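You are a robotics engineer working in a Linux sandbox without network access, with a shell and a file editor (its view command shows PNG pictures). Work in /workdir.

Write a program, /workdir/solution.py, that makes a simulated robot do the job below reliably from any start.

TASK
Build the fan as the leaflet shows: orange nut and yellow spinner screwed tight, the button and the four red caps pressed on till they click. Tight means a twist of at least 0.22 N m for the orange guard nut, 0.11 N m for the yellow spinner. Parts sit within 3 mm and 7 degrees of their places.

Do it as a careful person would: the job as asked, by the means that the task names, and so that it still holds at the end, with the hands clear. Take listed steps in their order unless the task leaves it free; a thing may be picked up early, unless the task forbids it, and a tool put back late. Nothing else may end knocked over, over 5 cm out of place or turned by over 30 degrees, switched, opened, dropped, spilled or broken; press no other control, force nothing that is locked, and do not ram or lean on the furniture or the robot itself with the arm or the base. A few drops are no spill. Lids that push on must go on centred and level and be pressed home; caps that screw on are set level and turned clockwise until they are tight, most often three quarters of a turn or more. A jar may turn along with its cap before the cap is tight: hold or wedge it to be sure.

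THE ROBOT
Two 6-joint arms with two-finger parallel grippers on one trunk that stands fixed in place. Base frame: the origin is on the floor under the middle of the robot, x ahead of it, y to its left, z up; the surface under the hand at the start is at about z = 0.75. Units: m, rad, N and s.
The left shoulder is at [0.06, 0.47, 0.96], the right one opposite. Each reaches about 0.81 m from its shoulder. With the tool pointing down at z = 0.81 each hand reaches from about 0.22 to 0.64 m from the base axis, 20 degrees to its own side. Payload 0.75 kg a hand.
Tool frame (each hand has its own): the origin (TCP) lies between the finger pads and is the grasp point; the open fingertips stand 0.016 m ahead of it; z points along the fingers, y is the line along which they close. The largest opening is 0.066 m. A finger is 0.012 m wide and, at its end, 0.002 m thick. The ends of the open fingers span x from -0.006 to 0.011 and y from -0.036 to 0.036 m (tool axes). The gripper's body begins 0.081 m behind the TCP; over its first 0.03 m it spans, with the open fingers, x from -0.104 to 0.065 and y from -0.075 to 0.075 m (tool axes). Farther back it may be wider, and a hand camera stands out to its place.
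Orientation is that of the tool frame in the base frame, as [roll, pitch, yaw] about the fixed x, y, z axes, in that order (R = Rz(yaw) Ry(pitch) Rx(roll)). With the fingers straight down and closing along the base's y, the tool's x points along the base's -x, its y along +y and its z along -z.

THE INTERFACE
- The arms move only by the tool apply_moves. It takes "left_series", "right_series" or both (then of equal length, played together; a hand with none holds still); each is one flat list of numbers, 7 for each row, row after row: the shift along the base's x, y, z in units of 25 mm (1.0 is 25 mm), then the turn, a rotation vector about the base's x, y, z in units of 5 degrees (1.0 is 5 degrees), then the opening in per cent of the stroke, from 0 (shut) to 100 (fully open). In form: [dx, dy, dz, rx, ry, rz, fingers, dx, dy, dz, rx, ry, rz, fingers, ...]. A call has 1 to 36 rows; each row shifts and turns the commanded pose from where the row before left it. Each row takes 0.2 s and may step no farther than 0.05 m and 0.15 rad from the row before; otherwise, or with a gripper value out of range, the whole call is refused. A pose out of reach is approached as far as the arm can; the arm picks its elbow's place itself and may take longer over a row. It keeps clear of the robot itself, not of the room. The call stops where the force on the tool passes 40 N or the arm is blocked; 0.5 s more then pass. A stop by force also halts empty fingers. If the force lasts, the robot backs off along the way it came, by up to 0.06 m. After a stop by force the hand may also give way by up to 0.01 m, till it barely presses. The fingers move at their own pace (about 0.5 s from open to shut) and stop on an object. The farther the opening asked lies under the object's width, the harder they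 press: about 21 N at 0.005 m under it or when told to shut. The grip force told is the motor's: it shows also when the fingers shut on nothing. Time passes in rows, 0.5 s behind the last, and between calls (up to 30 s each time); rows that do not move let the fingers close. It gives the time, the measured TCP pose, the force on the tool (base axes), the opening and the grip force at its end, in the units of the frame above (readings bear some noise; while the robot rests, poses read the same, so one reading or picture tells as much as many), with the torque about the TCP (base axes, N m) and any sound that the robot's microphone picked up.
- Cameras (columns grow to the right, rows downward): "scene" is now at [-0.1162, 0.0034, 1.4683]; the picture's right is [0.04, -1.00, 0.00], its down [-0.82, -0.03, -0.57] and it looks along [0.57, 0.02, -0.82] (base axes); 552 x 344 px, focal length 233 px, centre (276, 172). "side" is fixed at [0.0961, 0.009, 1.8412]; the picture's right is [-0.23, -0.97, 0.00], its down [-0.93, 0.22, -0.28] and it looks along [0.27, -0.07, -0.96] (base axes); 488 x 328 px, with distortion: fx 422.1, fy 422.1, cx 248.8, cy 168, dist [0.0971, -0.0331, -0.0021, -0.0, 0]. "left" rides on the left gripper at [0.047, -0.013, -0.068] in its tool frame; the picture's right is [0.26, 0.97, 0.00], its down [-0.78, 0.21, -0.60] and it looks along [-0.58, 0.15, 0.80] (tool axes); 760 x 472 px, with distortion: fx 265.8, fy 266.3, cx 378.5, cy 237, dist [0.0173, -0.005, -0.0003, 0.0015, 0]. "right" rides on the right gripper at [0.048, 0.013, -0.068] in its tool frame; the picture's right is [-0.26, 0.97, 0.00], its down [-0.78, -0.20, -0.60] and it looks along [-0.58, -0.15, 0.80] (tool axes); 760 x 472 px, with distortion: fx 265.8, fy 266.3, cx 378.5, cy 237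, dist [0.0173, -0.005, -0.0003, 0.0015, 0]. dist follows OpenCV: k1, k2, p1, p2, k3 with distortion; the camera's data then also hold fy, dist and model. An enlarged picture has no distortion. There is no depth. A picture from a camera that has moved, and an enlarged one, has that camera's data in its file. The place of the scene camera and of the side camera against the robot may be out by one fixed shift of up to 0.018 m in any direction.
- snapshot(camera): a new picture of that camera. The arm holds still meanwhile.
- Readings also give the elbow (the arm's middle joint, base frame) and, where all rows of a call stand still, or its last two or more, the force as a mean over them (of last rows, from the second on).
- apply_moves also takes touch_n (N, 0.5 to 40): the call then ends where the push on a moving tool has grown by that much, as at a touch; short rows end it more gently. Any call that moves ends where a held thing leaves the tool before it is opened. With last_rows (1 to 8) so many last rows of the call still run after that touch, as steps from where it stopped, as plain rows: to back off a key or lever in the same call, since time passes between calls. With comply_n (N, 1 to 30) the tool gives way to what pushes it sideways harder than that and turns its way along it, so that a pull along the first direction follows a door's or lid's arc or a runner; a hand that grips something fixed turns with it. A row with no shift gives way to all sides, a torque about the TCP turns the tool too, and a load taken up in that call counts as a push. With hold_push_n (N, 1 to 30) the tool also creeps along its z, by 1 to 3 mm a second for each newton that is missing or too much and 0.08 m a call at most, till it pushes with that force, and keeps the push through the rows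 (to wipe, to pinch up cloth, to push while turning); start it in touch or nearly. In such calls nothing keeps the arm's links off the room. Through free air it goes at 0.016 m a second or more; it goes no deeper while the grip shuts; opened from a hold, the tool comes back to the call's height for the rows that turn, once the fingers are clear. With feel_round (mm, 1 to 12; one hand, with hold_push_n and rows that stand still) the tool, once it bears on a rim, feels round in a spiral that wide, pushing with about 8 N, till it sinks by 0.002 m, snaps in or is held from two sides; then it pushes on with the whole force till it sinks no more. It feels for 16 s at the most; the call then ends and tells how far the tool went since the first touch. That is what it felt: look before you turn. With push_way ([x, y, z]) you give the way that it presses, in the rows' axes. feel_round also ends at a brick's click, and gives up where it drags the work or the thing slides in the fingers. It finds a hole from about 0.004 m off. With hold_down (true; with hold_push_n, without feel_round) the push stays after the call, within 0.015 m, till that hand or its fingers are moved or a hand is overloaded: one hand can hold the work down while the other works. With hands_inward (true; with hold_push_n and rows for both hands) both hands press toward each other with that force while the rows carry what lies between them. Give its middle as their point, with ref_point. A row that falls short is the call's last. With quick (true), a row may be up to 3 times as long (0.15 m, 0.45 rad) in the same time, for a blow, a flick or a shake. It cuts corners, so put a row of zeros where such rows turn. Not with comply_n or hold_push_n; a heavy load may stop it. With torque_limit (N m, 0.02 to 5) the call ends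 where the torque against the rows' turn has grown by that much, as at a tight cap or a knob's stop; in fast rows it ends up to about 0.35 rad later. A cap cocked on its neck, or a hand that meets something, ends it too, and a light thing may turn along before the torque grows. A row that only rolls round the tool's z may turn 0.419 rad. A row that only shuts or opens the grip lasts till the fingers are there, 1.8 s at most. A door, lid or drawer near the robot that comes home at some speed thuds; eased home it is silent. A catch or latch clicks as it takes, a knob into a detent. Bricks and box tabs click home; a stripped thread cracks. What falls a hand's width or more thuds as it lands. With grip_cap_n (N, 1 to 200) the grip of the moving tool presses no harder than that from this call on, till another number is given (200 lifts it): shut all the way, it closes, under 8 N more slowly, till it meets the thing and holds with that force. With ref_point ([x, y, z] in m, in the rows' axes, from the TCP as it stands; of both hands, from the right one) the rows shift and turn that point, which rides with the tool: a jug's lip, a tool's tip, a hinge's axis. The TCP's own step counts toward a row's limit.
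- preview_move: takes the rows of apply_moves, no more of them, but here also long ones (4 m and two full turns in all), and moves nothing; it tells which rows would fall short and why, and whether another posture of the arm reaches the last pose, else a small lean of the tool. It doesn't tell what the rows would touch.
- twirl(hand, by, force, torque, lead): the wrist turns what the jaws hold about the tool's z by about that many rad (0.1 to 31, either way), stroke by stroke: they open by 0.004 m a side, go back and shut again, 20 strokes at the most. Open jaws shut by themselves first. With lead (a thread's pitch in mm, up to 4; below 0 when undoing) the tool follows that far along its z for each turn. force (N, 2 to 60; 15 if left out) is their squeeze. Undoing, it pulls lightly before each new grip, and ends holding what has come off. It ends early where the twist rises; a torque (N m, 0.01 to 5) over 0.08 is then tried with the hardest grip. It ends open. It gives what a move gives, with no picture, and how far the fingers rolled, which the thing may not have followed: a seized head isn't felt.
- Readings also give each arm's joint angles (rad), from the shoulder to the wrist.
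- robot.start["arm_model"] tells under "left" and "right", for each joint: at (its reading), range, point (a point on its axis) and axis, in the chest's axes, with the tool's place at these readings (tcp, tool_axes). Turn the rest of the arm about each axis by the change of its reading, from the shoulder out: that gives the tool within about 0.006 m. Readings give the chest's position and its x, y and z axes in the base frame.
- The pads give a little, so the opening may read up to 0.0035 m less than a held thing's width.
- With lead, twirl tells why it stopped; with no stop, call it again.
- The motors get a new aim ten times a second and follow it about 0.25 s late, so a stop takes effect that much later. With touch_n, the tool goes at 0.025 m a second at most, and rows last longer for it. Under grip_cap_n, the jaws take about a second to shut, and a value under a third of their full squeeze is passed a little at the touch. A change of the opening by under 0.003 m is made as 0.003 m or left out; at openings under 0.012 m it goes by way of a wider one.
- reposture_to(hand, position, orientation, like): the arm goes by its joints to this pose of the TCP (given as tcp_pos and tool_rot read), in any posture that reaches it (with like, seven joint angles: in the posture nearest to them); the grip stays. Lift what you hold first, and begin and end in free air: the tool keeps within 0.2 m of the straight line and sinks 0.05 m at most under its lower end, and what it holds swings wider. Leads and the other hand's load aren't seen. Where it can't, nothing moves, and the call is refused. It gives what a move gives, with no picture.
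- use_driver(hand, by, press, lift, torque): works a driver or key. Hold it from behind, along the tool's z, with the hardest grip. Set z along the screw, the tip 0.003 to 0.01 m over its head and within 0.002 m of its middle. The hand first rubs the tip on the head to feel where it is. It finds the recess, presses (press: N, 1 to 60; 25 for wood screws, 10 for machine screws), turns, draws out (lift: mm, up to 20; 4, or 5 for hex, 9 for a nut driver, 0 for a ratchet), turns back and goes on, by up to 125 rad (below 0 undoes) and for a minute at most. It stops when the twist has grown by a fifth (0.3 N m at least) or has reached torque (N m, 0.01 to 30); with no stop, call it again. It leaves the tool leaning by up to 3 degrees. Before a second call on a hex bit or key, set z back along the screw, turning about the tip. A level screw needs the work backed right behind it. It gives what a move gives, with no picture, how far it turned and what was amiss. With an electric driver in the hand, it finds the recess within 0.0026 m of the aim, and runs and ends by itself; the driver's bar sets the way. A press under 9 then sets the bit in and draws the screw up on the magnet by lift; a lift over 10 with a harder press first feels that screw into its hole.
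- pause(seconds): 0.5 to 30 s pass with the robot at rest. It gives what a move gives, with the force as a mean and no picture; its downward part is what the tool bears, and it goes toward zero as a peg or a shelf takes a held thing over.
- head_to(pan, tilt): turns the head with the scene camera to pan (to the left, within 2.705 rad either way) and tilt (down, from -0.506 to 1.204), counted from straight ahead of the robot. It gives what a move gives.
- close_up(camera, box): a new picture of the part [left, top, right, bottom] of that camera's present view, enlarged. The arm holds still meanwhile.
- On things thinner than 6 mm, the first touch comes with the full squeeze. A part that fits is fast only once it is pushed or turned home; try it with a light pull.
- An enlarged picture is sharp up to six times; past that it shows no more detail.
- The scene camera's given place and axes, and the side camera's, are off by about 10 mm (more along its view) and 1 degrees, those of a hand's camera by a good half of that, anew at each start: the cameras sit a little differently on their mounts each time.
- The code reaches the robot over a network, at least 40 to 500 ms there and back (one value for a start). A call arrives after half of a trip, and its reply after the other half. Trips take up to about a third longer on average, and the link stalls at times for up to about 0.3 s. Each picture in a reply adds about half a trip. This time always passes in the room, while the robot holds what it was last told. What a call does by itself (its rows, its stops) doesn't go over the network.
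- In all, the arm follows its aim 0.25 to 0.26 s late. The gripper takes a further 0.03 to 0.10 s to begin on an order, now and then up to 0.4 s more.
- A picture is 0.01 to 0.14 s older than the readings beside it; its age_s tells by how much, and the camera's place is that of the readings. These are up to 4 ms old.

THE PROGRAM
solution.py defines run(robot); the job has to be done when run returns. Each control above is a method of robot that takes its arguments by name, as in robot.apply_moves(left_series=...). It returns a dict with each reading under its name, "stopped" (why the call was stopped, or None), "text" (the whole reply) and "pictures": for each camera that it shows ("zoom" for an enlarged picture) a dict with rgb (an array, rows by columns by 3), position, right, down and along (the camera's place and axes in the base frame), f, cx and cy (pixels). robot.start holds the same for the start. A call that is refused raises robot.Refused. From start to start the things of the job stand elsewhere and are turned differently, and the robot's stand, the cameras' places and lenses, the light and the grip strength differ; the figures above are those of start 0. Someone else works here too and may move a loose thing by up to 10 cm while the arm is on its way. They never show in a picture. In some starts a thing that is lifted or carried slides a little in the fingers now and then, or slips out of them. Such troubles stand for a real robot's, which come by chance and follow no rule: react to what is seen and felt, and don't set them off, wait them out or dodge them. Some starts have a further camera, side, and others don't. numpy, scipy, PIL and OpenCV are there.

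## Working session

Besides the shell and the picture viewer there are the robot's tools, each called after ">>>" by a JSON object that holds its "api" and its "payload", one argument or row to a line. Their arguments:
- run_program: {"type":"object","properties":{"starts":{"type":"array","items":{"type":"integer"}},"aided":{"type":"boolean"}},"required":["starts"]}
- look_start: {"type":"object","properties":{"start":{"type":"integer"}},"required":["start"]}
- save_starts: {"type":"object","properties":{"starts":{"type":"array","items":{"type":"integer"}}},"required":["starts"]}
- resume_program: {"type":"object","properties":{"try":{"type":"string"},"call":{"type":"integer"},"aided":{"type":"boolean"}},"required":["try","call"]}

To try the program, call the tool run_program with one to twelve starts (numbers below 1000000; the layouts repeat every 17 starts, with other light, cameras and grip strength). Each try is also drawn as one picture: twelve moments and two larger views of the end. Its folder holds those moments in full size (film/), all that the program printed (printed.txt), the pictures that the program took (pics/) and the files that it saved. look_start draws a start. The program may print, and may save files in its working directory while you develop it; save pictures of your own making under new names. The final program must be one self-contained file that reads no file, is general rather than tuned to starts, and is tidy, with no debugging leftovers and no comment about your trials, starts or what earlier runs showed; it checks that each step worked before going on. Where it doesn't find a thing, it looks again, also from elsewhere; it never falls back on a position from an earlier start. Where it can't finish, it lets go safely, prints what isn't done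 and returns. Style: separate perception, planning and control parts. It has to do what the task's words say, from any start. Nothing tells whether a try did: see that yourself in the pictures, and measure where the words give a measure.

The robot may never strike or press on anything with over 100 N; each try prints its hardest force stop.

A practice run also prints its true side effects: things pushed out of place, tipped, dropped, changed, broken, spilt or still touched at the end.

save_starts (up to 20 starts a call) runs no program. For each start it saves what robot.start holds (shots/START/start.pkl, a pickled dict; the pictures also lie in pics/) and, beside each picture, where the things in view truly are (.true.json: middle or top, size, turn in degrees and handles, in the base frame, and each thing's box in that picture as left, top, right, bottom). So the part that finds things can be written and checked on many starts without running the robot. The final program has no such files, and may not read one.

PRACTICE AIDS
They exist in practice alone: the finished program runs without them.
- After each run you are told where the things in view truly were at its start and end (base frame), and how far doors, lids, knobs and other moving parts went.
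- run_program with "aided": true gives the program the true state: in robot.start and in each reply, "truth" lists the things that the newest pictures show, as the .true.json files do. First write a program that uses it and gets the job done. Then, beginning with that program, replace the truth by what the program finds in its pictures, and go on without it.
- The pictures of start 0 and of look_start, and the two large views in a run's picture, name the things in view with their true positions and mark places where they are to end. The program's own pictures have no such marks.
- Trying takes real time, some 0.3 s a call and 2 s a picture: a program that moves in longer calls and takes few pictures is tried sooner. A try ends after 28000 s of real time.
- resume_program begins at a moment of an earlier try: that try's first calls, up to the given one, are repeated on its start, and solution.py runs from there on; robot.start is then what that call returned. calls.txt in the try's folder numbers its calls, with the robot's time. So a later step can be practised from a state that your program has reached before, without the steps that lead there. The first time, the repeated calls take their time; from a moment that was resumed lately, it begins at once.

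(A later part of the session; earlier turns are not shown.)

```bash
cd /workdir; cat runs/027_start8/printed.txt
```

```text
model there
pitch+ 0
    1 [ 0.3  1.   2.9  0.5  0.1  0.3  0.1  0.   0.1  0.8 -0.3 -0.2]
    2 [-0.4 -1.3 -4.9 -0.7 -0.3  0.1 -0.1  0.  -0.1 -0.4  0.5 -0.5]
    4 [-2.6 -1.8  9.2 -0.  -0.2  4.9 -0.1  0.  -0.1  5.2 -0.5  4.7]
pitch- 0
    4 [-0.1  0.  -5.3 -0.  -0.3  0.6 -5.7 -0.6  0.5 -1.4 -1.4 -0.2]
    5 [ 0.   0.  -4.  -0.   0.   0.   0.2 -0.  -0.   0.   0.   0. ]
roll+ 0
    3 [-0.6  0.   0.   1.5 10.4 -0.1  0.   0.1 -0.   4.   3.   1.5]
    4 [-0.5  0.6 -0.7 -0.2 -3.3 -1.2  0.   1.  -1.6  0.2 -0.2  0.2]
roll- 0
    3 [ 0.   0.   0.  -4.6 -0.3 -0.   0.  -5.5  0.  -0.3 -4.9 -0.1]
    4 [ 0.   0.1  0.  -1.7 -0.1 -0.1  0.  -1.5  0.2 -0.  -2.2  5.6]
down 0
    2 [0.  0.6 3.4 4.9 9.5 2.5 3.2 5.3 5.2 8.9]
    4 [-0.1 -6.4 -4.3 -3.3 -9.1 -3.9 -3.4 -4.8 -7.  -6.8]
    5 [-0.  -0.  -0.   0.3 -0.  -0.   0.  -0.1 -0.  -1.7]
up 0
    2 [ 0.4  0.  -2.1 -8.1 -0.8 -8.5 -1.  -9.4 -0.5 -8.8]
    4 [1.1 6.2 6.4 8.  0.2 8.6 2.8 6.4 2.7 7.1]
sh 0
    1 [ 0.1  2.4 -0.2  2.3  7.1  1.5  4.9  0.6  4.   1.4]
    2 [-0.5 -0.7 -0.3 -1.3  0.6 -0.   0.4 -0.6  0.2  2. ]
    3 [ 0.   0.1 -0.1 -0.2 -2.7 -0.6  1.2  0.1 -3.2  2.1]
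    4 [-2.7  5.1 -5.2 -3.5  6.5 -4.4  0.9 -3.9  0.9 -3.6]
sh- 0
    1 [ 1.1  0.7 -0.1 -0.2  0.1 -0.1 -0.2 -0.6 -0.9 -6.5]
    2 [ 1.1 -1.3  0.1 -0.  -0.3 -0.3  0.2  0.3 -2.3  0.2]
    3 [-0.  -0.1  0.   0.  -0.1 -0.  -0.   0.2  0.  -2. ]
    4 [ 3.8  8.5 -1.9  0.1 -3.2  6.7 -8.7  5.6  1.6 -2.9]
waist 0
    0 [-0.1  0.1  0.6  1.4  1.4  1.4  2.9  2.8  1.9  2.9]
    3 [-0.   0.1  3.   0.5 -0.1 -0.3  0.3 -1.3 -0.   0.1]
    4 [-0.2  0.1  3.3 -0.3 -0.2  0.8 -8.7  5.3 -1.8  0.3]
waist- 0
    0 [ 0.5  0.2 -0.1 -0.3  0.  -1.2 -3.  -0.2 -2.8 -1.4]
    3 [ 0.1  0.1 -0.  -0.1 -0.  -2.   0.2 -0.1 -0.2 -1.9]
    4 [-0.1  1.6 -0.  -0.3 -0.   0.  -0.1  0.1  2.  -0.4]
pitch+ 0.06
    0 [-0.  -1.6 -0.5  0.1  0.  -0.4 -0.5 -0.3  0.4  0.  -0.3 -0.4]
    3 [-2.   4.1 -0.2 -2.1  0.1  1.7  0.4 -0.1 -1.7  0.  -0.3 -0. ]
    4 [-0.6  0.9  8.3 -1.3  8.  -1.5  2.   1.5  0.2  4.6  1.9 -1.8]
    5 [10.9 -7.1  7.   5.1 -9.   3.9 -0.1 -2.   0.1  2.  -2.  -0.1]
pitch- 0.06
    2 [-3.9  0.7  0.7  0.1  0.2  0.5 -0.3 -0.1 -0.   1.8 -0.1  0.7]
    3 [ 0.  -0.2  0.1  0.1 -0.1  1.4  0.4  0.1 -0.1  0.1  1.5 -0.1]
    4 [ 9.2 -9.  -5.1 -1.9 -1.8 -2.2 -0.2 -0.2  0.1 -7.2  1.9 -7.3]
    5 [ 2.  -0.  -2.   0.3  0.   1.6 -1.7  2.  -5.1  1.1  1.9 -0.1]
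roll+ 0.06
    2 [-0.   0.1 -0.6 -0.1 -0.1 -0.1 -0.2 -1.1 -0.7  0.1  0.6  1.2]
    3 [ 0.9  4.6  0.  -0.1  7.2  0.1 -0.  -0.   7.   0.  -0.1  5.3]
    4 [-2.   7.6 -0.6  2.  -2.1  0.1  1.7  1.7 -4.  -1.8 -3.9 -2.6]
    5 [ 0.2 -5.2  3.1 -1.1 -3.9  4.   1.   6.  -5.9 -1.2 -0.   1. ]
roll- 0.06
    2 [-0.1 -0.5  0.5  0.4 -0.2  0.   1.7 -1.7 -0.4  1.1 -0.6  1.1]
    3 [-0.2 -5.   1.5 -5.8 -4.9 -0.  -2.2 -1.1  0.1 -0.1 -5.5 -1.7]
    4 [ 8.6  2.  -3.4  0.3 -0.3 -1.9 -5.4  9.2 -0.3 -4.1 -0.8 -2.3]
    5 [-2.7  2.8 -7.1  9.2  3.8 -6.   0.1 -2.9  3.  -1.   0.1 -0.3]
down 0.06
    2 [-0.3  8.3  0.9  8.5  4.9  4.3  9.2  4.4  4.6  6. ]
    3 [ 1.3  0.4  0.  -3.   1.5  0.4  0.   0.8 -0.1 -3.3]
    4 [  1.6 -10.1  -3.2  -5.9  -7.2  -4.7  -7.4  -3.6  -4.4  -5.9]
    5 [-3.9 -1.9  6.   2.8 -3.2 -1.8 -3.9 -0.   6.8  0. ]
up 0.06
    2 [-0.   0.4 -4.7 -4.4 -2.3 -9.5 -7.2 -6.7 -9.9 -0.5]
    3 [ 2.3  0.2  0.1 -2.1  1.9 -2.   0.   0.1  0.  -0.2]
    4 [ 3.9  1.6 14.3  4.5  1.2  6.4  4.9  5.4 14.  -3.3]
    5 [-1.  -5.8  6.  -2.  -4.1  7.  -0.8 -2.  -3.8  3.5]
sh 0.06
    1 [-0.   1.6  0.1  3.4  5.4  3.2  3.4  7.2  3.8  4.5]
    2 [-0.3 -3.4 -0.2  0.1 -0.1 -0.1  0.1 -0.2 -0.5 -0.3]
    3 [ 0.1  1.5 -0.   0.6  1.1 -0.   0.1 -3.3  1.7  1.7]
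    4 [-0.4 -3.2  1.8  2.8  1.8 -1.7 -1.1 -4.1  8.6  0.9]
    5 [ 3.2 -5.   4.  -1.9 -2.   3.9 -1.9 -0.3  5.1 -1.9]
sh- 0.06
    0 [-0.5  0.2 -0.1  0.1  0.3 -0.2  0.6 -1.2  0.1  0.7]
    1 [ 0.3  0.3 -0.5  0.1 -0.2 -1.9 -2.2 -4.6 -2.4 -9.2]
    2 [-0.1  0.1  0.7 -0.3 -0.2  0.7 -0.9  0.7 -0.5  1.4]
    3 [-3.  -0.3  0.1  2.1 -2.1 -0.1  2.4 -0.5 -0.3 -1.3]
    4 [-4.3  3.1 -1.1 -3.4  3.   0.4 -0.  -7.1  4.2 -5.8]
    5 [ 0.3 -1.4  0.3 -3.9  1.7 -0.   0.3 -2.3  1.9  2.3]
waist 0.06
    0 [-0.4  0.5  0.1  3.8  2.   0.9  2.2  1.5  1.7  2.8]
    2 [-0.2 -0.5 -2.  -0.7  1.  -1.4  0.4 -0.7  1.4 -0.8]
    3 [-0.4  2.2 -0.4 -1.7  2.   0.   0.8 -1.   1.2 -2.6]
    4 [ 1.8 -2.1  2.3  6.2 -5.6  9.4 -5.2  5.3 -4.8 -1.8]
    5 [ 0.8 -2.7 -2.3  2.2  1.9  0.2 -0.3 -7.   3.3  3.9]
waist- 0.06
    0 [ 0.5  0.  -0.1 -0.4 -2.6 -1.1  0.2 -3.  -4.4 -0.2]
    3 [-1.7  6.  -4.2  2.  -0.6  0.2 -2.   1.6  1.3 -0.8]
    4 [ 3.4 -0.1  3.2 -6.2 -0.3  7.2 -4.7 -3.1  0.6 -1.6]
    5 [ 3.  -9.2  6.1 -5.8  3.8 -2.1  7.1 -4.9 -5.1  3.1]
```

```bash
cd /workdir; ls; wc -l src/* dev/*; ls runs | tail -8
```

```text
dev
pics
runs
shots
solution.py
src
start0
tmp
    99 src/a_geometry.py
    67 src/b_mesh.py
    99 src/c_shapes.py
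   217 src/d_vision.py
    77 src/e_kin.py
   145 src/h_arm.py
    60 dev/cal16.py
    18 dev/ctl0.py
    15 dev/e1.py
    34 dev/e10.py
    20 dev/e2.py
    27 dev/e3.py
    17 dev/e4.py
    19 dev/e5.py
    43 dev/e6.py
    42 dev/e7.py
    48 dev/e8.py
    18 dev/e9.py
    20 dev/fr.py
    21 dev/fr2.py
    16 dev/fr3.py
    15 dev/fr4.py
    19 dev/fr5.py
     5 dev/fr6.py
    12 dev/fr7.py
    22 dev/fr8.py
    55 dev/geo.py
    10 dev/geo1.py
    17 dev/geo2.py
    30 dev/geo3.py
    27 dev/geo4.py
    44 dev/geo5.py
    32 dev/geo6.py
    72 dev/h0.py
    72 dev/h0x.py
    23 dev/kin1.py
    37 dev/kin_old.py
    37 dev/lay.py
    42 dev/lib0.py
    10 dev/mk0.py
    15 dev/mont.py
    31 dev/off.py
    20 dev/p1.py
    20 dev/p2.py
    10 dev/p3.py
    25 dev/p4.py
    22 dev/p5.py
    10 dev/p6.py
    21 dev/p7.py
    10 dev/plot.py
    10 dev/t1.py
    13 dev/t2.py
     7 dev/v1.py
     8 dev/v2.py
     5 dev/v3.py
  1930 total
021_start16
022_start16
023_start16
024_start16
025_start16
026_start5
026_start8
027_start8
```

```bash
cd /workdir; cat src/a_geometry.py src/b_mesh.py src/c_shapes.py
```

```text
"""Builds the desk fan as its leaflet shows.

The file has four parts: geometry and part shapes, perception, planning and control.
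Lengths are in metres and angles in radians; a pose is a 4 x 4 matrix.
"""
import itertools
from dataclasses import dataclass, field

import cv2
import numpy as np
from scipy.optimize import least_squares
from scipy.spatial.transform import Rotation

# ======================================================================================
# Geometry
# ======================================================================================

MM = 1e-3
DEG = np.pi / 180
UP = np.array([0.0, 0.0, 1.0])


def unit(v):
    v = np.asarray(v, float)
    return v / np.maximum(np.linalg.norm(v, axis=-1, keepdims=True), 1e-12)


def length(v):
    return float(np.linalg.norm(v))


def wrap(angle, period=2 * np.pi):
    return (angle + period / 2) % period - period / 2


def heading(v):
    return float(np.arctan2(v[1], v[0]))


def level(angle):
    """The horizontal unit vector with this heading."""
    return np.array([np.cos(angle), np.sin(angle), 0.0])


def rot(vector):
    return cv2.Rodrigues(np.asarray(vector, float))[0]


def rotvec(matrix):
    return Rotation.from_matrix(matrix[:3, :3]).as_rotvec()


def rot_z(angle):
    return rot(UP * angle)


def rot_between(a, b):
    """The smallest rotation that takes the direction a to the direction b."""
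    axis = np.cross(a, b)
    return rot(unit(axis) * np.arctan2(length(axis), np.dot(a, b)))


def angle_between(a, b):
    return float(np.arctan2(length(np.cross(a, b)), np.dot(a, b)))


def pose(position=(0, 0, 0), rotation=None):
    t = np.eye(4)
    t[:3, 3] = position
    if rotation is not None:
        t[:3, :3] = rotation
    return t


def inverse(t):
    return pose(-t[:3, :3].T @ t[:3, 3], t[:3, :3].T)


def apply(t, points):
    return np.asarray(points) @ t[:3, :3].T + t[:3, 3]


def nudged(t, step):
    """The pose shifted by step[:3] and turned about its own origin by step[3:], in the outer frame."""
    return pose(t[:3, 3] + step[:3], rot(step[3:]) @ t[:3, :3])


def shifted(t, shift):
    return pose(t[:3, 3] + shift, t[:3, :3])


def difference(a, b):
    """The step that nudges the pose b to the pose a."""
    return np.r_[a[:3, 3] - b[:3, 3], rotvec(a[:3, :3] @ b[:3, :3].T)]


def tilt_of(t):
    return angle_between(t[:3, 2], UP)

# ======================================================================================
# Part shapes
# ======================================================================================

GREEN, BLUE, RED, ORANGE, YELLOW, DARK, CREAM, STEEL, FINGER, HIDDEN = range(10)
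BACKDROP = -1


class Mesh:
    """A painted surface of flat four-sided faces, with the edges that the faces share."""

    def __init__(self, *lofts):
        points, faces, paints, edges = [], [], [], []
        for rings, paint in lofts:
            first_point, first_face = sum(map(len, points)), sum(map(len, faces))
            bands, sides = len(rings) - 1, rings.shape[1]
            p = first_point + np.arange((bands + 1) * sides).reshape(bands + 1, sides)
            f = first_face + np.arange(bands * sides).reshape(bands, sides)
            p_next, f_before = np.roll(p, -1, 1), np.roll(f, 1, 1)
            points.append(rings.reshape(-1, 3))
            faces.append(np.stack([p[:-1], p_next[:-1], p_next[1:], p[1:]], -1).reshape(-1, 4))
            paints.append(np.repeat(np.broadcast_to(paint, bands), sides))
            edges.append(np.stack([p[:-1], p[1:], f_before, f], -1).reshape(-1, 4))
            edges.append(np.stack([p[1:-1], p_next[1:-1], f[1:], f[:-1]], -1).reshape(-1, 4))
            if np.allclose(rings[0], rings[-1]):
                edges.append(np.stack([p[0], p_next[0], f[0], f[-1]], -1))
        self.points, self.faces = np.vstack(points), np.vstack(faces)
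        self.paints, edges = np.concatenate(paints), np.vstack(edges)
        # An edge is (start, end, the face on its left seen from outside, the face on its right).
        self.edges = edges[np.linalg.norm(self.points[edges[:, 0]] - self.points[edges[:, 1]], axis=1) > 1e-7]
        quads = self.points[self.faces]
        self.normals = unit(np.cross(quads[:, 2] - quads[:, 0], quads[:, 3] - quads[:, 1]))
        self.centres = quads.mean(1)


def circle(radius, sides):
    angles = np.arange(sides) * 2 * np.pi / sides
    return radius * np.stack([np.cos(angles), np.sin(angles)], -1)


def square(half, sides):
    """A square drawn with as many points as circle() uses; sides is a multiple of eight."""
    points = circle(1, sides)
    return half * points / np.abs(points).max(1, keepdims=True)


def loft(sections, paint, place=None):
    """Joins (outline, height) sections given in millimetres, from the underside outwards and up."""
    rings = np.array([np.c_[outline, np.full(len(outline), z)] for outline, z in sections]) * MM
    return (rings if place is None else apply(place, rings)), paint


def lathe(profile, paint, sides=32, place=None):
    """A solid of revolution from (radius, height) pairs in millimetres."""
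    return loft([(circle(r, sides), z) for r, z in profile], paint, place)


def prism(sections, paint, place=None):
    """A loft that is closed at both ends."""
    (low, z0), (high, z1) = sections[0], sections[-1]
    ends = [(np.broadcast_to(np.mean(o, 0), np.shape(o)), np.mean(z)) for o, z in ((low, z0), (high, z1))]
    return loft([ends[0], *sections, ends[1]], paint, place)


def ring(inner, outer, low, high):
    return [(inner, low), (outer, low), (outer, high), (inner, high), (inner, low)]

# Every part's own frame has its origin in the middle of its underside and z up its axis.
# The foot's origin lies under the shaft, with x towards the toe.
PIN_ANGLES = np.pi / 4 + np.arange(4) * np.pi / 2
PIN_CIRCLE = 99 * MM
PEG = np.array([100, 0, 20]) * MM


def on_pin_circle(angle):
    return pose(level(angle) * PIN_CIRCLE, rot_z(angle))


def foot_mesh():
    half = np.array([(125.1, 0), (124.6, 17.9), (119.6, 31.4), (109.5, 41.7), (96.1, 46.5), (40.1, 55.2),
                     (-8, 62.7), (-21.8, 61.3), (-38.3, 55.5), (-53.6, 42.5), (-63.7, 24.5), (-66.6, 0)])
    plate = np.vstack([half, half[-2:0:-1] * [1, -1]])
    inset = plate + 1.5 * unit(np.roll(plate, -1, 0) - np.roll(plate, 1, 0))[:, ::-1] * [-1, 1]
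    key = square(14.8, 8)[1::2]
    lofts = [prism([(inset, 2), (plate, 5), (plate, 17.8), (inset, 20.3)], CREAM),
             lathe([(0, 30), (28, 30), (36.1, 42), (36.1, 93), (34.1, 95), (0, 95)], CREAM),
             prism([(key, 95), (key, 97.5)], DARK),
             lathe([(13.5, 97.5), (13.5, 112.5), (5.9, 112.5), (5.9, 117), (2.95, 117), (2.95, 155), (2, 156),
                    (0, 156)], [CREAM] * 2 + [STEEL] * 5, 24),
             lathe([(2.9, 20), (2.9, 29.6), (2.3, 30.2), (0, 30.2)], DARK, 16, pose(PEG * [1, 1, 0]))]
    bracket = np.vstack([circle(15.7, 16)[:9], [(-19, -43), (19, -43)]])
    for angle in (0, np.pi):
        place = pose(63 * MM * UP, rot_z(angle) @ rot([np.pi / 2, 0, 0]))
        lofts.append(prism([(bracket, 37.5), (bracket, 43.6)], CREAM, place))
        lofts.append(lathe([(8.5, 43.6), (8.5, 49.4), (7, 50.9), (0, 50.9)], GREEN, 24, place))
    return Mesh(*lofts)


def rear_guard_mesh():
    hole, hub = square(15.55, 48), circle(37.05, 48)
    lug = np.vstack([np.roll(circle(8.9, 24), 6, 0)[:13], [(-13, 8.9), (-13, -8.9)]])
    lofts = [lathe(ring(82.95, 88, 33.8, 42.1), GREEN, 96),
             loft([(hole, 0), (hub, 0), (hub, 3.1), (hole, 3.1), (hole, 0)], GREEN)]
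    for angle in PIN_ANGLES:
        lofts.append(prism([(lug, 37.4), (lug, 42)], GREEN, on_pin_circle(angle)))
        lofts.append(lathe([(2.95, 42), (2.95, 54.2), (2.35, 54.8), (0, 54.8)], GREEN, 16, on_pin_circle(angle)))
    return Mesh(*lofts)


def front_guard_mesh():
    bridge = np.array([(-14, -6.1), (-6, -6.1), (-6, 6.1), (-14, 6.1)])
    lofts = [lathe(ring(83.05, 88, 0, 6), GREEN, 96),
             lathe([(0, 41), (20, 41), (20, 53.5), (18, 55.8), (13.1, 55.8), (0, 56)], [GREEN] * 4 + [CREAM])]
    for angle in PIN_ANGLES:
        lofts.append(lathe(ring(3.65, 9, 0, 3.9), GREEN, 24, on_pin_circle(angle)))
        lofts.append(prism([(bridge, 0), (bridge, 3.9)], GREEN, on_pin_circle(angle)))
    return Mesh(*lofts)


def propeller_mesh():
    blade = np.array([(13.4, -5.3, 5.7), (39.9, -17.9, 4.1), (47.5, -20.6, 3.9), (55, -20.7, 4), (62.3, -16.9, 4.7),
                      (68.2, -8.3, 6), (71.3, 4.5, 7.8), (70.4, 18.4, 9.8), (63.9, 32.9, 12.1), (54.4, 42.1, 14.2),
                      (46.4, 44.8, 15.4), (39, 42, 16.6), (27.5, 21.3, 15.7), (21.1, 13.4, 15), (11.3, 4.8, 14.4)])
    sections = [(blade[:, :2], blade[:, 2] - 0.6), (blade[:, :2], blade[:, 2])]
    return Mesh(lathe(ring(3.35, 16.1, 0, 28), BLUE),
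                *(prism(sections, BLUE, pose(rotation=rot_z(k * np.pi / 2))) for k in range(4)))


def knob_mesh(radius, shoulder, crown, height, paint):
    """A round cap with a bevelled top and a blind hole underneath; the crown is (radius, height)."""
    return Mesh(lathe([(0, 1), (3.3, 1), (3.3, 0), (radius, 0), (radius, shoulder), crown, (0, height)],
                      [HIDDEN] * 2 + [paint] * 4))


def finger_mesh(opening):
    """Both fingers in the tool frame. Only their slim ends are modelled closely enough to be fitted."""
    sections = [(-70, -24, 26, 9, 52), (-38, -21, 24, 5, 46), (-24, -16, 16.4, 3.9, 19.7), (16, -1.4, 8.6, -0.1, 1.6)]
    lofts = []
    for side in (1, -1):
        outlines = [((np.array([(x1, y0), (x1, y1), (x0, y1), (x0, y0)]) + [0, opening / MM / 2]) * [1, side], z)
                    for z, x0, x1, y0, y1 in sections]
        lofts.append(prism([(outline[::side], z) for outline, z in outlines], [HIDDEN] * 3 + [FINGER] * 2))
    return Mesh(*lofts)


@dataclass(frozen=True, eq=False)
class Kind:
    name: str
    mesh: Mesh
    paint: int
    radius: float           # of the circle that holds the whole part
    height: float
    period: float           # the turn about its axis after which it looks the same; 0 for round parts


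FOOT = Kind("foot", foot_mesh(), CREAM, 126 * MM, 156 * MM, 2 * np.pi)
REAR = Kind("rear guard", rear_guard_mesh(), GREEN, 108 * MM, 55 * MM, np.pi / 2)
FRONT = Kind("front guard", front_guard_mesh(), GREEN, 108 * MM, 56 * MM, np.pi / 2)
PROPELLER = Kind("propeller", propeller_mesh(), BLUE, 73 * MM, 28 * MM, np.pi / 2)
NUT = Kind("nut", Mesh(lathe([(14, 0), (23.85, 0), (23.85, 13.2), (22.5, 14.1), (14, 14.1), (14, 0)], ORANGE, 48)),
           ORANGE, 24 * MM, 14 * MM, 0)
SPINNER = Kind("spinner", knob_mesh(13.47, 16.2, (10.75, 19.7), 21, YELLOW), YELLOW, 13.5 * MM, 21 * MM, 0)
BUTTON = Kind("button", knob_mesh(10.95, 14.7, (10.2, 16.5), 17, DARK), DARK, 11 * MM, 17 * MM, 0)
CAP = Kind("cap", knob_mesh(7.98, 15.85, (7.25, 17.45), 18, RED), RED, 8 * MM, 18 * MM, 0)
```

```bash
cd /workdir; cat src/d_vision.py src/e_kin.py
```

```text
# ======================================================================================
# Perception: pictures, paints and the fitting of shapes to edges
# ======================================================================================

MAT_COLOUR = np.array([85.0, 95.0, 103.0])


class View:
    """A picture as a pinhole camera took it. Camera axes: x right, y down, z along the view."""

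    def __init__(self, picture, gains=1.0):
        self.f, self.centre = picture["f"], np.array([picture["cx"], picture["cy"]]) - 0.5
        rgb = picture["rgb"]
        if "dist" in picture:
            lens = np.array([[self.f, 0, self.centre[0]], [0, picture["fy"], self.centre[1]], [0, 0, 1]])
            pinhole = lens.copy()
            pinhole[1, 1] = self.f
            maps = cv2.initUndistortRectifyMap(lens, np.asarray(picture["dist"], float), None, pinhole,
                                               rgb.shape[1::-1], cv2.CV_32F)
            rgb = cv2.remap(rgb, *maps, cv2.INTER_CUBIC, borderMode=cv2.BORDER_REPLICATE)
        self.rgb = (rgb * gains).astype(np.float32)
        self.size = np.array(rgb.shape[1::-1])
        axes = np.stack([picture["right"], picture["down"], picture["along"]], 1)
        self.told = pose(picture["position"], Rotation.from_matrix(axes).as_matrix())

    def project(self, points):
        return points[..., :2] / np.maximum(points[..., 2:], 1e-4) * self.f + self.centre

    def rays(self, pixels):
        flat = (np.asarray(pixels, float) - self.centre) / self.f
        return np.concatenate([flat, np.ones_like(flat[..., :1])], -1)

    def inside(self, pixels, margin=0):
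        return ((pixels >= margin) & (pixels <= self.size - 1 - margin)).all(-1)

    def colours(self, pixels):
        """The colours at a two-dimensional array of pixels."""
        return cv2.remap(self.rgb, pixels.astype(np.float32), None, cv2.INTER_LINEAR,
                         borderMode=cv2.BORDER_REPLICATE)


def likeness(rgb, paint):
    """How much white-balanced colours look like a paint, from 0 to 1."""
    logs = np.log(rgb + 10)
    u, v = logs[..., 0] - logs[..., 1], logs[..., 2] - logs[..., 1]
    if paint == GREEN:
        score = np.minimum((-u - 0.08) / 0.35, (0.04 - v) / 0.2)
    elif paint == BLUE:
        score = np.minimum((-u - 0.18) / 0.3, (v + 0.08) / 0.12)
    elif paint == RED:
        score = np.minimum((u - 0.28) / 0.4, (v + 0.6) / 0.25)
    elif paint == ORANGE:
        score = np.minimum((u - 0.3) / 0.17, (-v - 0.35) / 0.3)
    elif paint == YELLOW:
        score = np.minimum((-v - 0.45) / 0.35, (0.48 - u) / 0.12)
    elif paint == CREAM:
        light = rgb.mean(-1)
        score = np.maximum((light - 110) / 60, np.minimum((u - v + 0.1) / 0.18, (light - 40) / 30))
        score = np.minimum(score, (0.36 - np.hypot(u - 0.03, v + 0.05)) / 0.12)
    else:
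        score = np.minimum((92 - rgb.max(-1)) / 45, (0.45 - np.hypot(u, v)) / 0.2)
    return np.clip(score, 0, 1)


def first_hits(rays, bodies):
    """The depth and paint of what each ray meets first among (mesh, pose in the camera) bodies."""
    depth, paint = np.full(len(rays), np.inf), np.full(len(rays), BACKDROP)
    rays32 = rays.astype(np.float32)
    for mesh, place in bodies:
        eye = inverse(place)[:3, 3]
        facing = np.flatnonzero(np.sum((eye - mesh.centres) * mesh.normals, 1) > 0)
        quads = apply(place, mesh.points)[mesh.faces[facing]]
        walls = unit(np.cross(quads, np.roll(quads, -1, 1))).astype(np.float32)
        within = rays32 @ walls[:, 0].T <= 1e-6
        for k in (1, 2, 3):
            within &= rays32 @ walls[:, k].T <= 1e-6
        r, q = np.nonzero(within)
        normals = mesh.normals[facing[q]] @ place[:3, :3].T
        reach = np.sum(normals * quads[q, 0], 1) / np.minimum(np.sum(normals * rays[r], 1), -1e-9)
        reach[reach <= 0] = np.inf
        np.minimum.at(depth, r, reach)
        nearest = np.isfinite(reach) & (reach == depth[r])
        paint[r[nearest]] = mesh.paints[facing[q[nearest]]]
    return depth, paint


@dataclass
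class Outline:
    """Points on the visible paint borders of a shape in one view."""
    view: View
    edges: np.ndarray       # the mesh edge of each point, running with the shape on its left
    along: np.ndarray       # where on that edge, from 0 to 1
    inner: np.ndarray       # the paint on the shape's side
    outer: np.ndarray       # the paint beyond

    def locate(self, mesh, place):
        """The points in the camera frame, their pixels and the outward normals in the picture."""
        start, end = (apply(place, mesh.points[self.edges[:, k]]) for k in (0, 1))
        points = start + self.along[:, None] * (end - start)
        pixels = self.view.project(points)
        way = unit(self.view.project(points + 1e-4 * unit(end - start)) - pixels)
        return points, pixels, np.stack([-way[:, 1], way[:, 0]], 1)

    def only(self, keep):
        return Outline(self.view, self.edges[keep], self.along[keep], self.inner[keep], self.outer[keep])


def outline_of(view, mesh, place, others=(), most=500, gap=2.0):
    """Samples the borders of a shape that should show in a view, given the other bodies there."""
    eye = inverse(place)[:3, 3]
    facing = np.sum((eye - mesh.centres) * mesh.normals, 1) > 0
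    edges = np.vstack([mesh.edges, mesh.edges[:, [1, 0, 3, 2]]])
    left, right = mesh.paints[edges[:, 2]], mesh.paints[edges[:, 3]]
    edges = edges[facing[edges[:, 2]] & (left != HIDDEN) & (~facing[edges[:, 3]] | (left < right))]
    ends = apply(place, mesh.points)[edges[:, :2]]
    pixels = view.project(ends)
    near = (ends[..., 2].min(1) > 0.01) & (pixels.max(1) > 0).all(1) & (pixels.min(1) < view.size).all(1)
    edges, spans = edges[near], np.linalg.norm(pixels[near, 1] - pixels[near, 0], axis=1)
    total = np.r_[0, np.cumsum(spans)]
    marks = np.arange(0.5, total[-1], max(2.0, total[-1] / most))
    which = np.searchsorted(total, marks, side="right") - 1
    inner = mesh.paints[edges[which, 2]]
    outline = Outline(view, edges[which], (marks - total[which]) / spans[which], inner, inner)
    points, pixels, normals = outline.locate(mesh, place)
    probes = np.vstack([pixels - 0.3 * normals, pixels + gap * normals])
    depth, paint = (a.reshape(2, -1) for a in first_hits(view.rays(probes), [(mesh, place), *others]))
    outline.outer = paint[1]
    clear = (depth > points[:, 2] - 2 * MM).all(0) & (paint[0] == inner)
    return outline.only(clear & (paint[1] != inner) & (paint[1] < FINGER) & view.inside(pixels, 3))


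def find_edges(outline, pixels, normals, reach):
    """Searches across an outline; gives each edge's offset in pixels and how clear it is."""
    steps = np.arange(-reach - 5, reach + 6)
    line = pixels[:, None] + steps[None, :, None] * normals[:, None]
    side = (normals[:, ::-1] * [1, -1])[:, None]
    rgb = sum(outline.view.colours(line + k * side) for k in (-1.2, 0, 1.2)) / 3
    belongs = np.zeros(rgb.shape[:2])
    for inner, outer in set(zip(outline.inner, outline.outer)):
        rows = (outline.inner == inner) & (outline.outer == outer)
        if inner in (DARK, FINGER) and outer in (BACKDROP, CREAM):
            belongs[rows] = -np.log(rgb[rows].max(-1) + 10) / 0.5
        elif inner == STEEL:
            belongs[rows] = 0 if outer == BACKDROP else 1 - likeness(rgb[rows], outer)
        elif inner == CREAM and outer not in (BACKDROP, STEEL):
            belongs[rows] = 1 - likeness(rgb[rows], outer)
        else:
            belongs[rows] = likeness(rgb[rows], inner)
    mean = (belongs[:, :-1] + belongs[:, 1:]) / 2
    fall = np.minimum(mean[:, 2:-7] - mean[:, 7:-2], 1) * outline.view.inside(line[:, 5:-5], 3)
    change = np.linalg.norm(rgb[:, 2:] - rgb[:, :-2], axis=2)
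    near = steps[5:-5] / (reach + 1)
    best = np.argmax(fall * (1 - 0.5 * near ** 2) * np.sqrt(change[:, 4:-4]), 1)
    rows = np.arange(len(best))[:, None]
    window = best[:, None] + 5 + np.arange(-3, 4)
    contrast = rgb[rows[:, 0], window[:, -1]] - rgb[rows[:, 0], window[:, 0]]
    slope = np.einsum("nkc,nc->nk", rgb[rows, window + 1] - rgb[rows, window - 1], unit(contrast))
    slope = np.maximum(slope - 0.3 * slope.max(1, keepdims=True), 0) + 1e-6
    offset = np.sum(slope * steps[window], 1) / slope.sum(1)
    return offset, np.clip((fall[rows[:, 0], best] - 0.2) / 0.4, 0, 1)


@dataclass
class Fit:
    """A shape's pose in the camera frame, and how well the pictures bear it out."""
    place: np.ndarray
    cover: np.ndarray       # the covariance of a step that nudges the pose
    share: float            # the share of the expected outline that was found in place
    count: int              # the number of outline points found in place


def spread(shift, tilt, turn=None, axis=UP):
    """A pose covariance from standard deviations: of the place, and of turns across and about an axis."""
    along = np.outer(axis, axis)
    cover = np.zeros((6, 6))
    cover[:3, :3] = np.eye(3) * shift ** 2
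    cover[3:, 3:] = (np.eye(3) - along) * tilt ** 2 + along * (tilt if turn is None else turn) ** 2
    return cover


def edge_terms(outline, mesh, place, targets):
    """How far an outline lies from its edges, the slope of that, and its noise, all in pixels."""
    points, pixels, normals = outline.locate(mesh, place)
    scale = outline.view.f / points[:, 2]
    way = np.c_[normals, -np.sum(normals * points[:, :2], 1) / points[:, 2]] * scale[:, None]
    slope = np.c_[way, np.cross(points - place[:3, 3], way)]
    return np.sum((targets - pixels) * normals, 1), slope, np.hypot(0.35, 0.07 * MM * scale)


def fit_shape(views, mesh, guess, cover, others=(), reach=4 * MM, start=None):
    """Fits a shape to the edges in views taken from one place; the guess and its covariance are the prior."""
    prior, place = np.linalg.inv(cover), guess if start is None else start
    normal, share, count = prior, 0.0, 0
    reaches = [reach, reach] + [reach / 2 ** k for k in range(1, 6) if reach / 2 ** k > 0.6 * MM] + [0.6 * MM] * 2
    for reach in reaches:
        found = []
        for view in views:
            outline = outline_of(view, mesh, place, others)
            if len(outline.edges) > 5:
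                points, pixels, normals = outline.locate(mesh, place)
                span = int(np.clip(reach * view.f / np.median(points[:, 2]), 2, 70))
                offset, clear = find_edges(outline, pixels, normals, span)
                found.append((outline, pixels + offset[:, None] * normals, clear, np.full(len(clear), span)))
        if not found:
            return Fit(place, cover, 0.0, 0)
        clear, spans = (np.concatenate([f[k] for f in found]) for k in (2, 3))
        for narrowing in (1.0, 0.6, 0.35, 0.2, 0.2):
            terms = [edge_terms(outline, mesh, place, targets) for outline, targets, _, _ in found]
            miss, slope, noise = (np.concatenate(t) for t in zip(*terms))
            width = np.maximum(1.5 * noise, spans * narrowing * 0.5)
            weight = clear / (1 + (miss / width) ** 2) ** 2 / noise ** 2 * min(1, 120 / len(miss))
            normal = slope.T @ (slope * weight[:, None]) + prior
            place = nudged(place, np.linalg.solve(normal, slope.T @ (weight * miss) + prior @ difference(guess, place)))
        good = (clear > 0.3) & (np.abs(miss) < 3 * noise)
        share, count = float(good.mean()), int(good.sum())
    return Fit(place, np.linalg.inv(normal), share, count)

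# ======================================================================================
# Kinematics
# ======================================================================================

DOWN = np.diag([-1.0, 1.0, -1.0])


def rot_y(angle):
    return rot([0, angle, 0])


def facing(yaw, tilt=0.0):
    """A tool rotation: fingers down and leaning by tilt towards the heading yaw, closing across it."""
    return rot_z(yaw) @ rot_y(-tilt) @ DOWN


class Chain:
    """One arm: waist, shoulder, elbow and a three-axis wrist. With all joints at zero it points up."""
    MOVING = [0, 1, 3, 4, 5, 6]

    def __init__(self, start, side):
        model = start["arm_model"][side]
        chest = pose(start["chest position"], np.array(start["chest axes"]).T)
        _, self.shoulder, elbow, _, wrist, _ = apply(chest, np.array(model["point"])[self.MOVING])
        self.limits = np.array(model["range"])[self.MOVING]
        self.upper, self.fore = length(elbow - self.shoulder), length(wrist - elbow)
        self.hand = length(apply(chest, model["tcp"]) - wrist)
        out = level(heading(wrist - self.shoulder))
        self.crank = np.arctan2((elbow - self.shoulder) @ out, elbow[2] - self.shoulder[2]) - model["at"][1]
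        self.first_tool = chest @ pose(model["tcp"], Rotation.from_matrix(np.array(model["tool_axes"]).T).as_matrix())
        axes = np.array(model["axis"])[self.MOVING] @ chest[:3, :3].T
        self.signs = np.sign(np.sum(axes * self.jacobian(self.solve(self.first_tool))[3:].T, 1))

    def joints(self, q):
        """The places of the elbow and the wrist."""
        out = level(q[0])
        elbow = self.shoulder + self.upper * (np.sin(q[1] + self.crank) * out + np.cos(q[1] + self.crank) * UP)
        return elbow, elbow + self.fore * (np.sin(q[1] + q[2]) * out + np.cos(q[1] + q[2]) * UP)

    def forward(self, q):
        rotation = rot_z(q[0]) @ rot_y(q[1] + q[2]) @ rot_z(q[3]) @ rot_y(q[4]) @ rot_z(q[5])
        return pose(self.joints(q)[1] + self.hand * rotation[:, 2], rotation)

    def jacobian(self, q, point=np.zeros(3)):
        """How each joint shifts a point that rides with the tool, and turns the tool."""
        elbow, wrist = self.joints(q)
        tool, forearm = self.forward(q), rot_z(q[0]) @ rot_y(q[1] + q[2]) @ rot_z(q[3])
        across = level(q[0] + np.pi / 2)
        axes = np.array([UP, across, across, forearm[:, 2], forearm[:, 1], tool[:3, 2]])
        levers = apply(tool, point) - np.array([self.shoulder, self.shoulder, elbow, wrist, wrist, wrist])
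        return np.vstack([np.cross(axes, levers).T, axes.T])

    def spare(self, tool):
        """How much farther the arm could stretch than this tool pose asks."""
        return self.upper + self.fore - length(tool[:3, 3] - self.hand * tool[:3, 2] - self.shoulder)

    def solve(self, tool):
        """The joint angles for a tool pose, elbow up; a pose out of reach gives the stretched arm."""
        to_wrist = tool[:3, 3] - self.hand * tool[:3, 2] - self.shoulder
        waist = heading(to_wrist)
        bend = np.arccos(np.clip((to_wrist @ to_wrist - self.upper ** 2 - self.fore ** 2)
                                 / (2 * self.upper * self.fore), -1, 1))
        lean = (np.arctan2(length(to_wrist[:2]), to_wrist[2])
                - np.arctan2(self.fore * np.sin(bend), self.upper + self.fore * np.cos(bend)))
        w = (rot_z(waist) @ rot_y(lean + bend)).T @ tool[:3, :3]
        return np.array([waist, lean - self.crank, bend + self.crank, np.arctan2(w[1, 2], w[0, 2]),
                         np.arccos(np.clip(w[2, 2], -1, 1)), np.arctan2(w[2, 1], -w[2, 0])])

    def reaches(self, tool, spare=8 * MM):
        """Whether the pose lies within reach, clear of the joints' limits and of a straight wrist."""
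        if self.spare(tool) < spare:
            return False
        q = self.solve(tool)
        return bool((q > self.limits[:, 0] + 0.08).all() and (q < self.limits[:, 1] - 0.08).all()
                    and q[4] > 0.3 and abs(q[3]) < 1.3)
```

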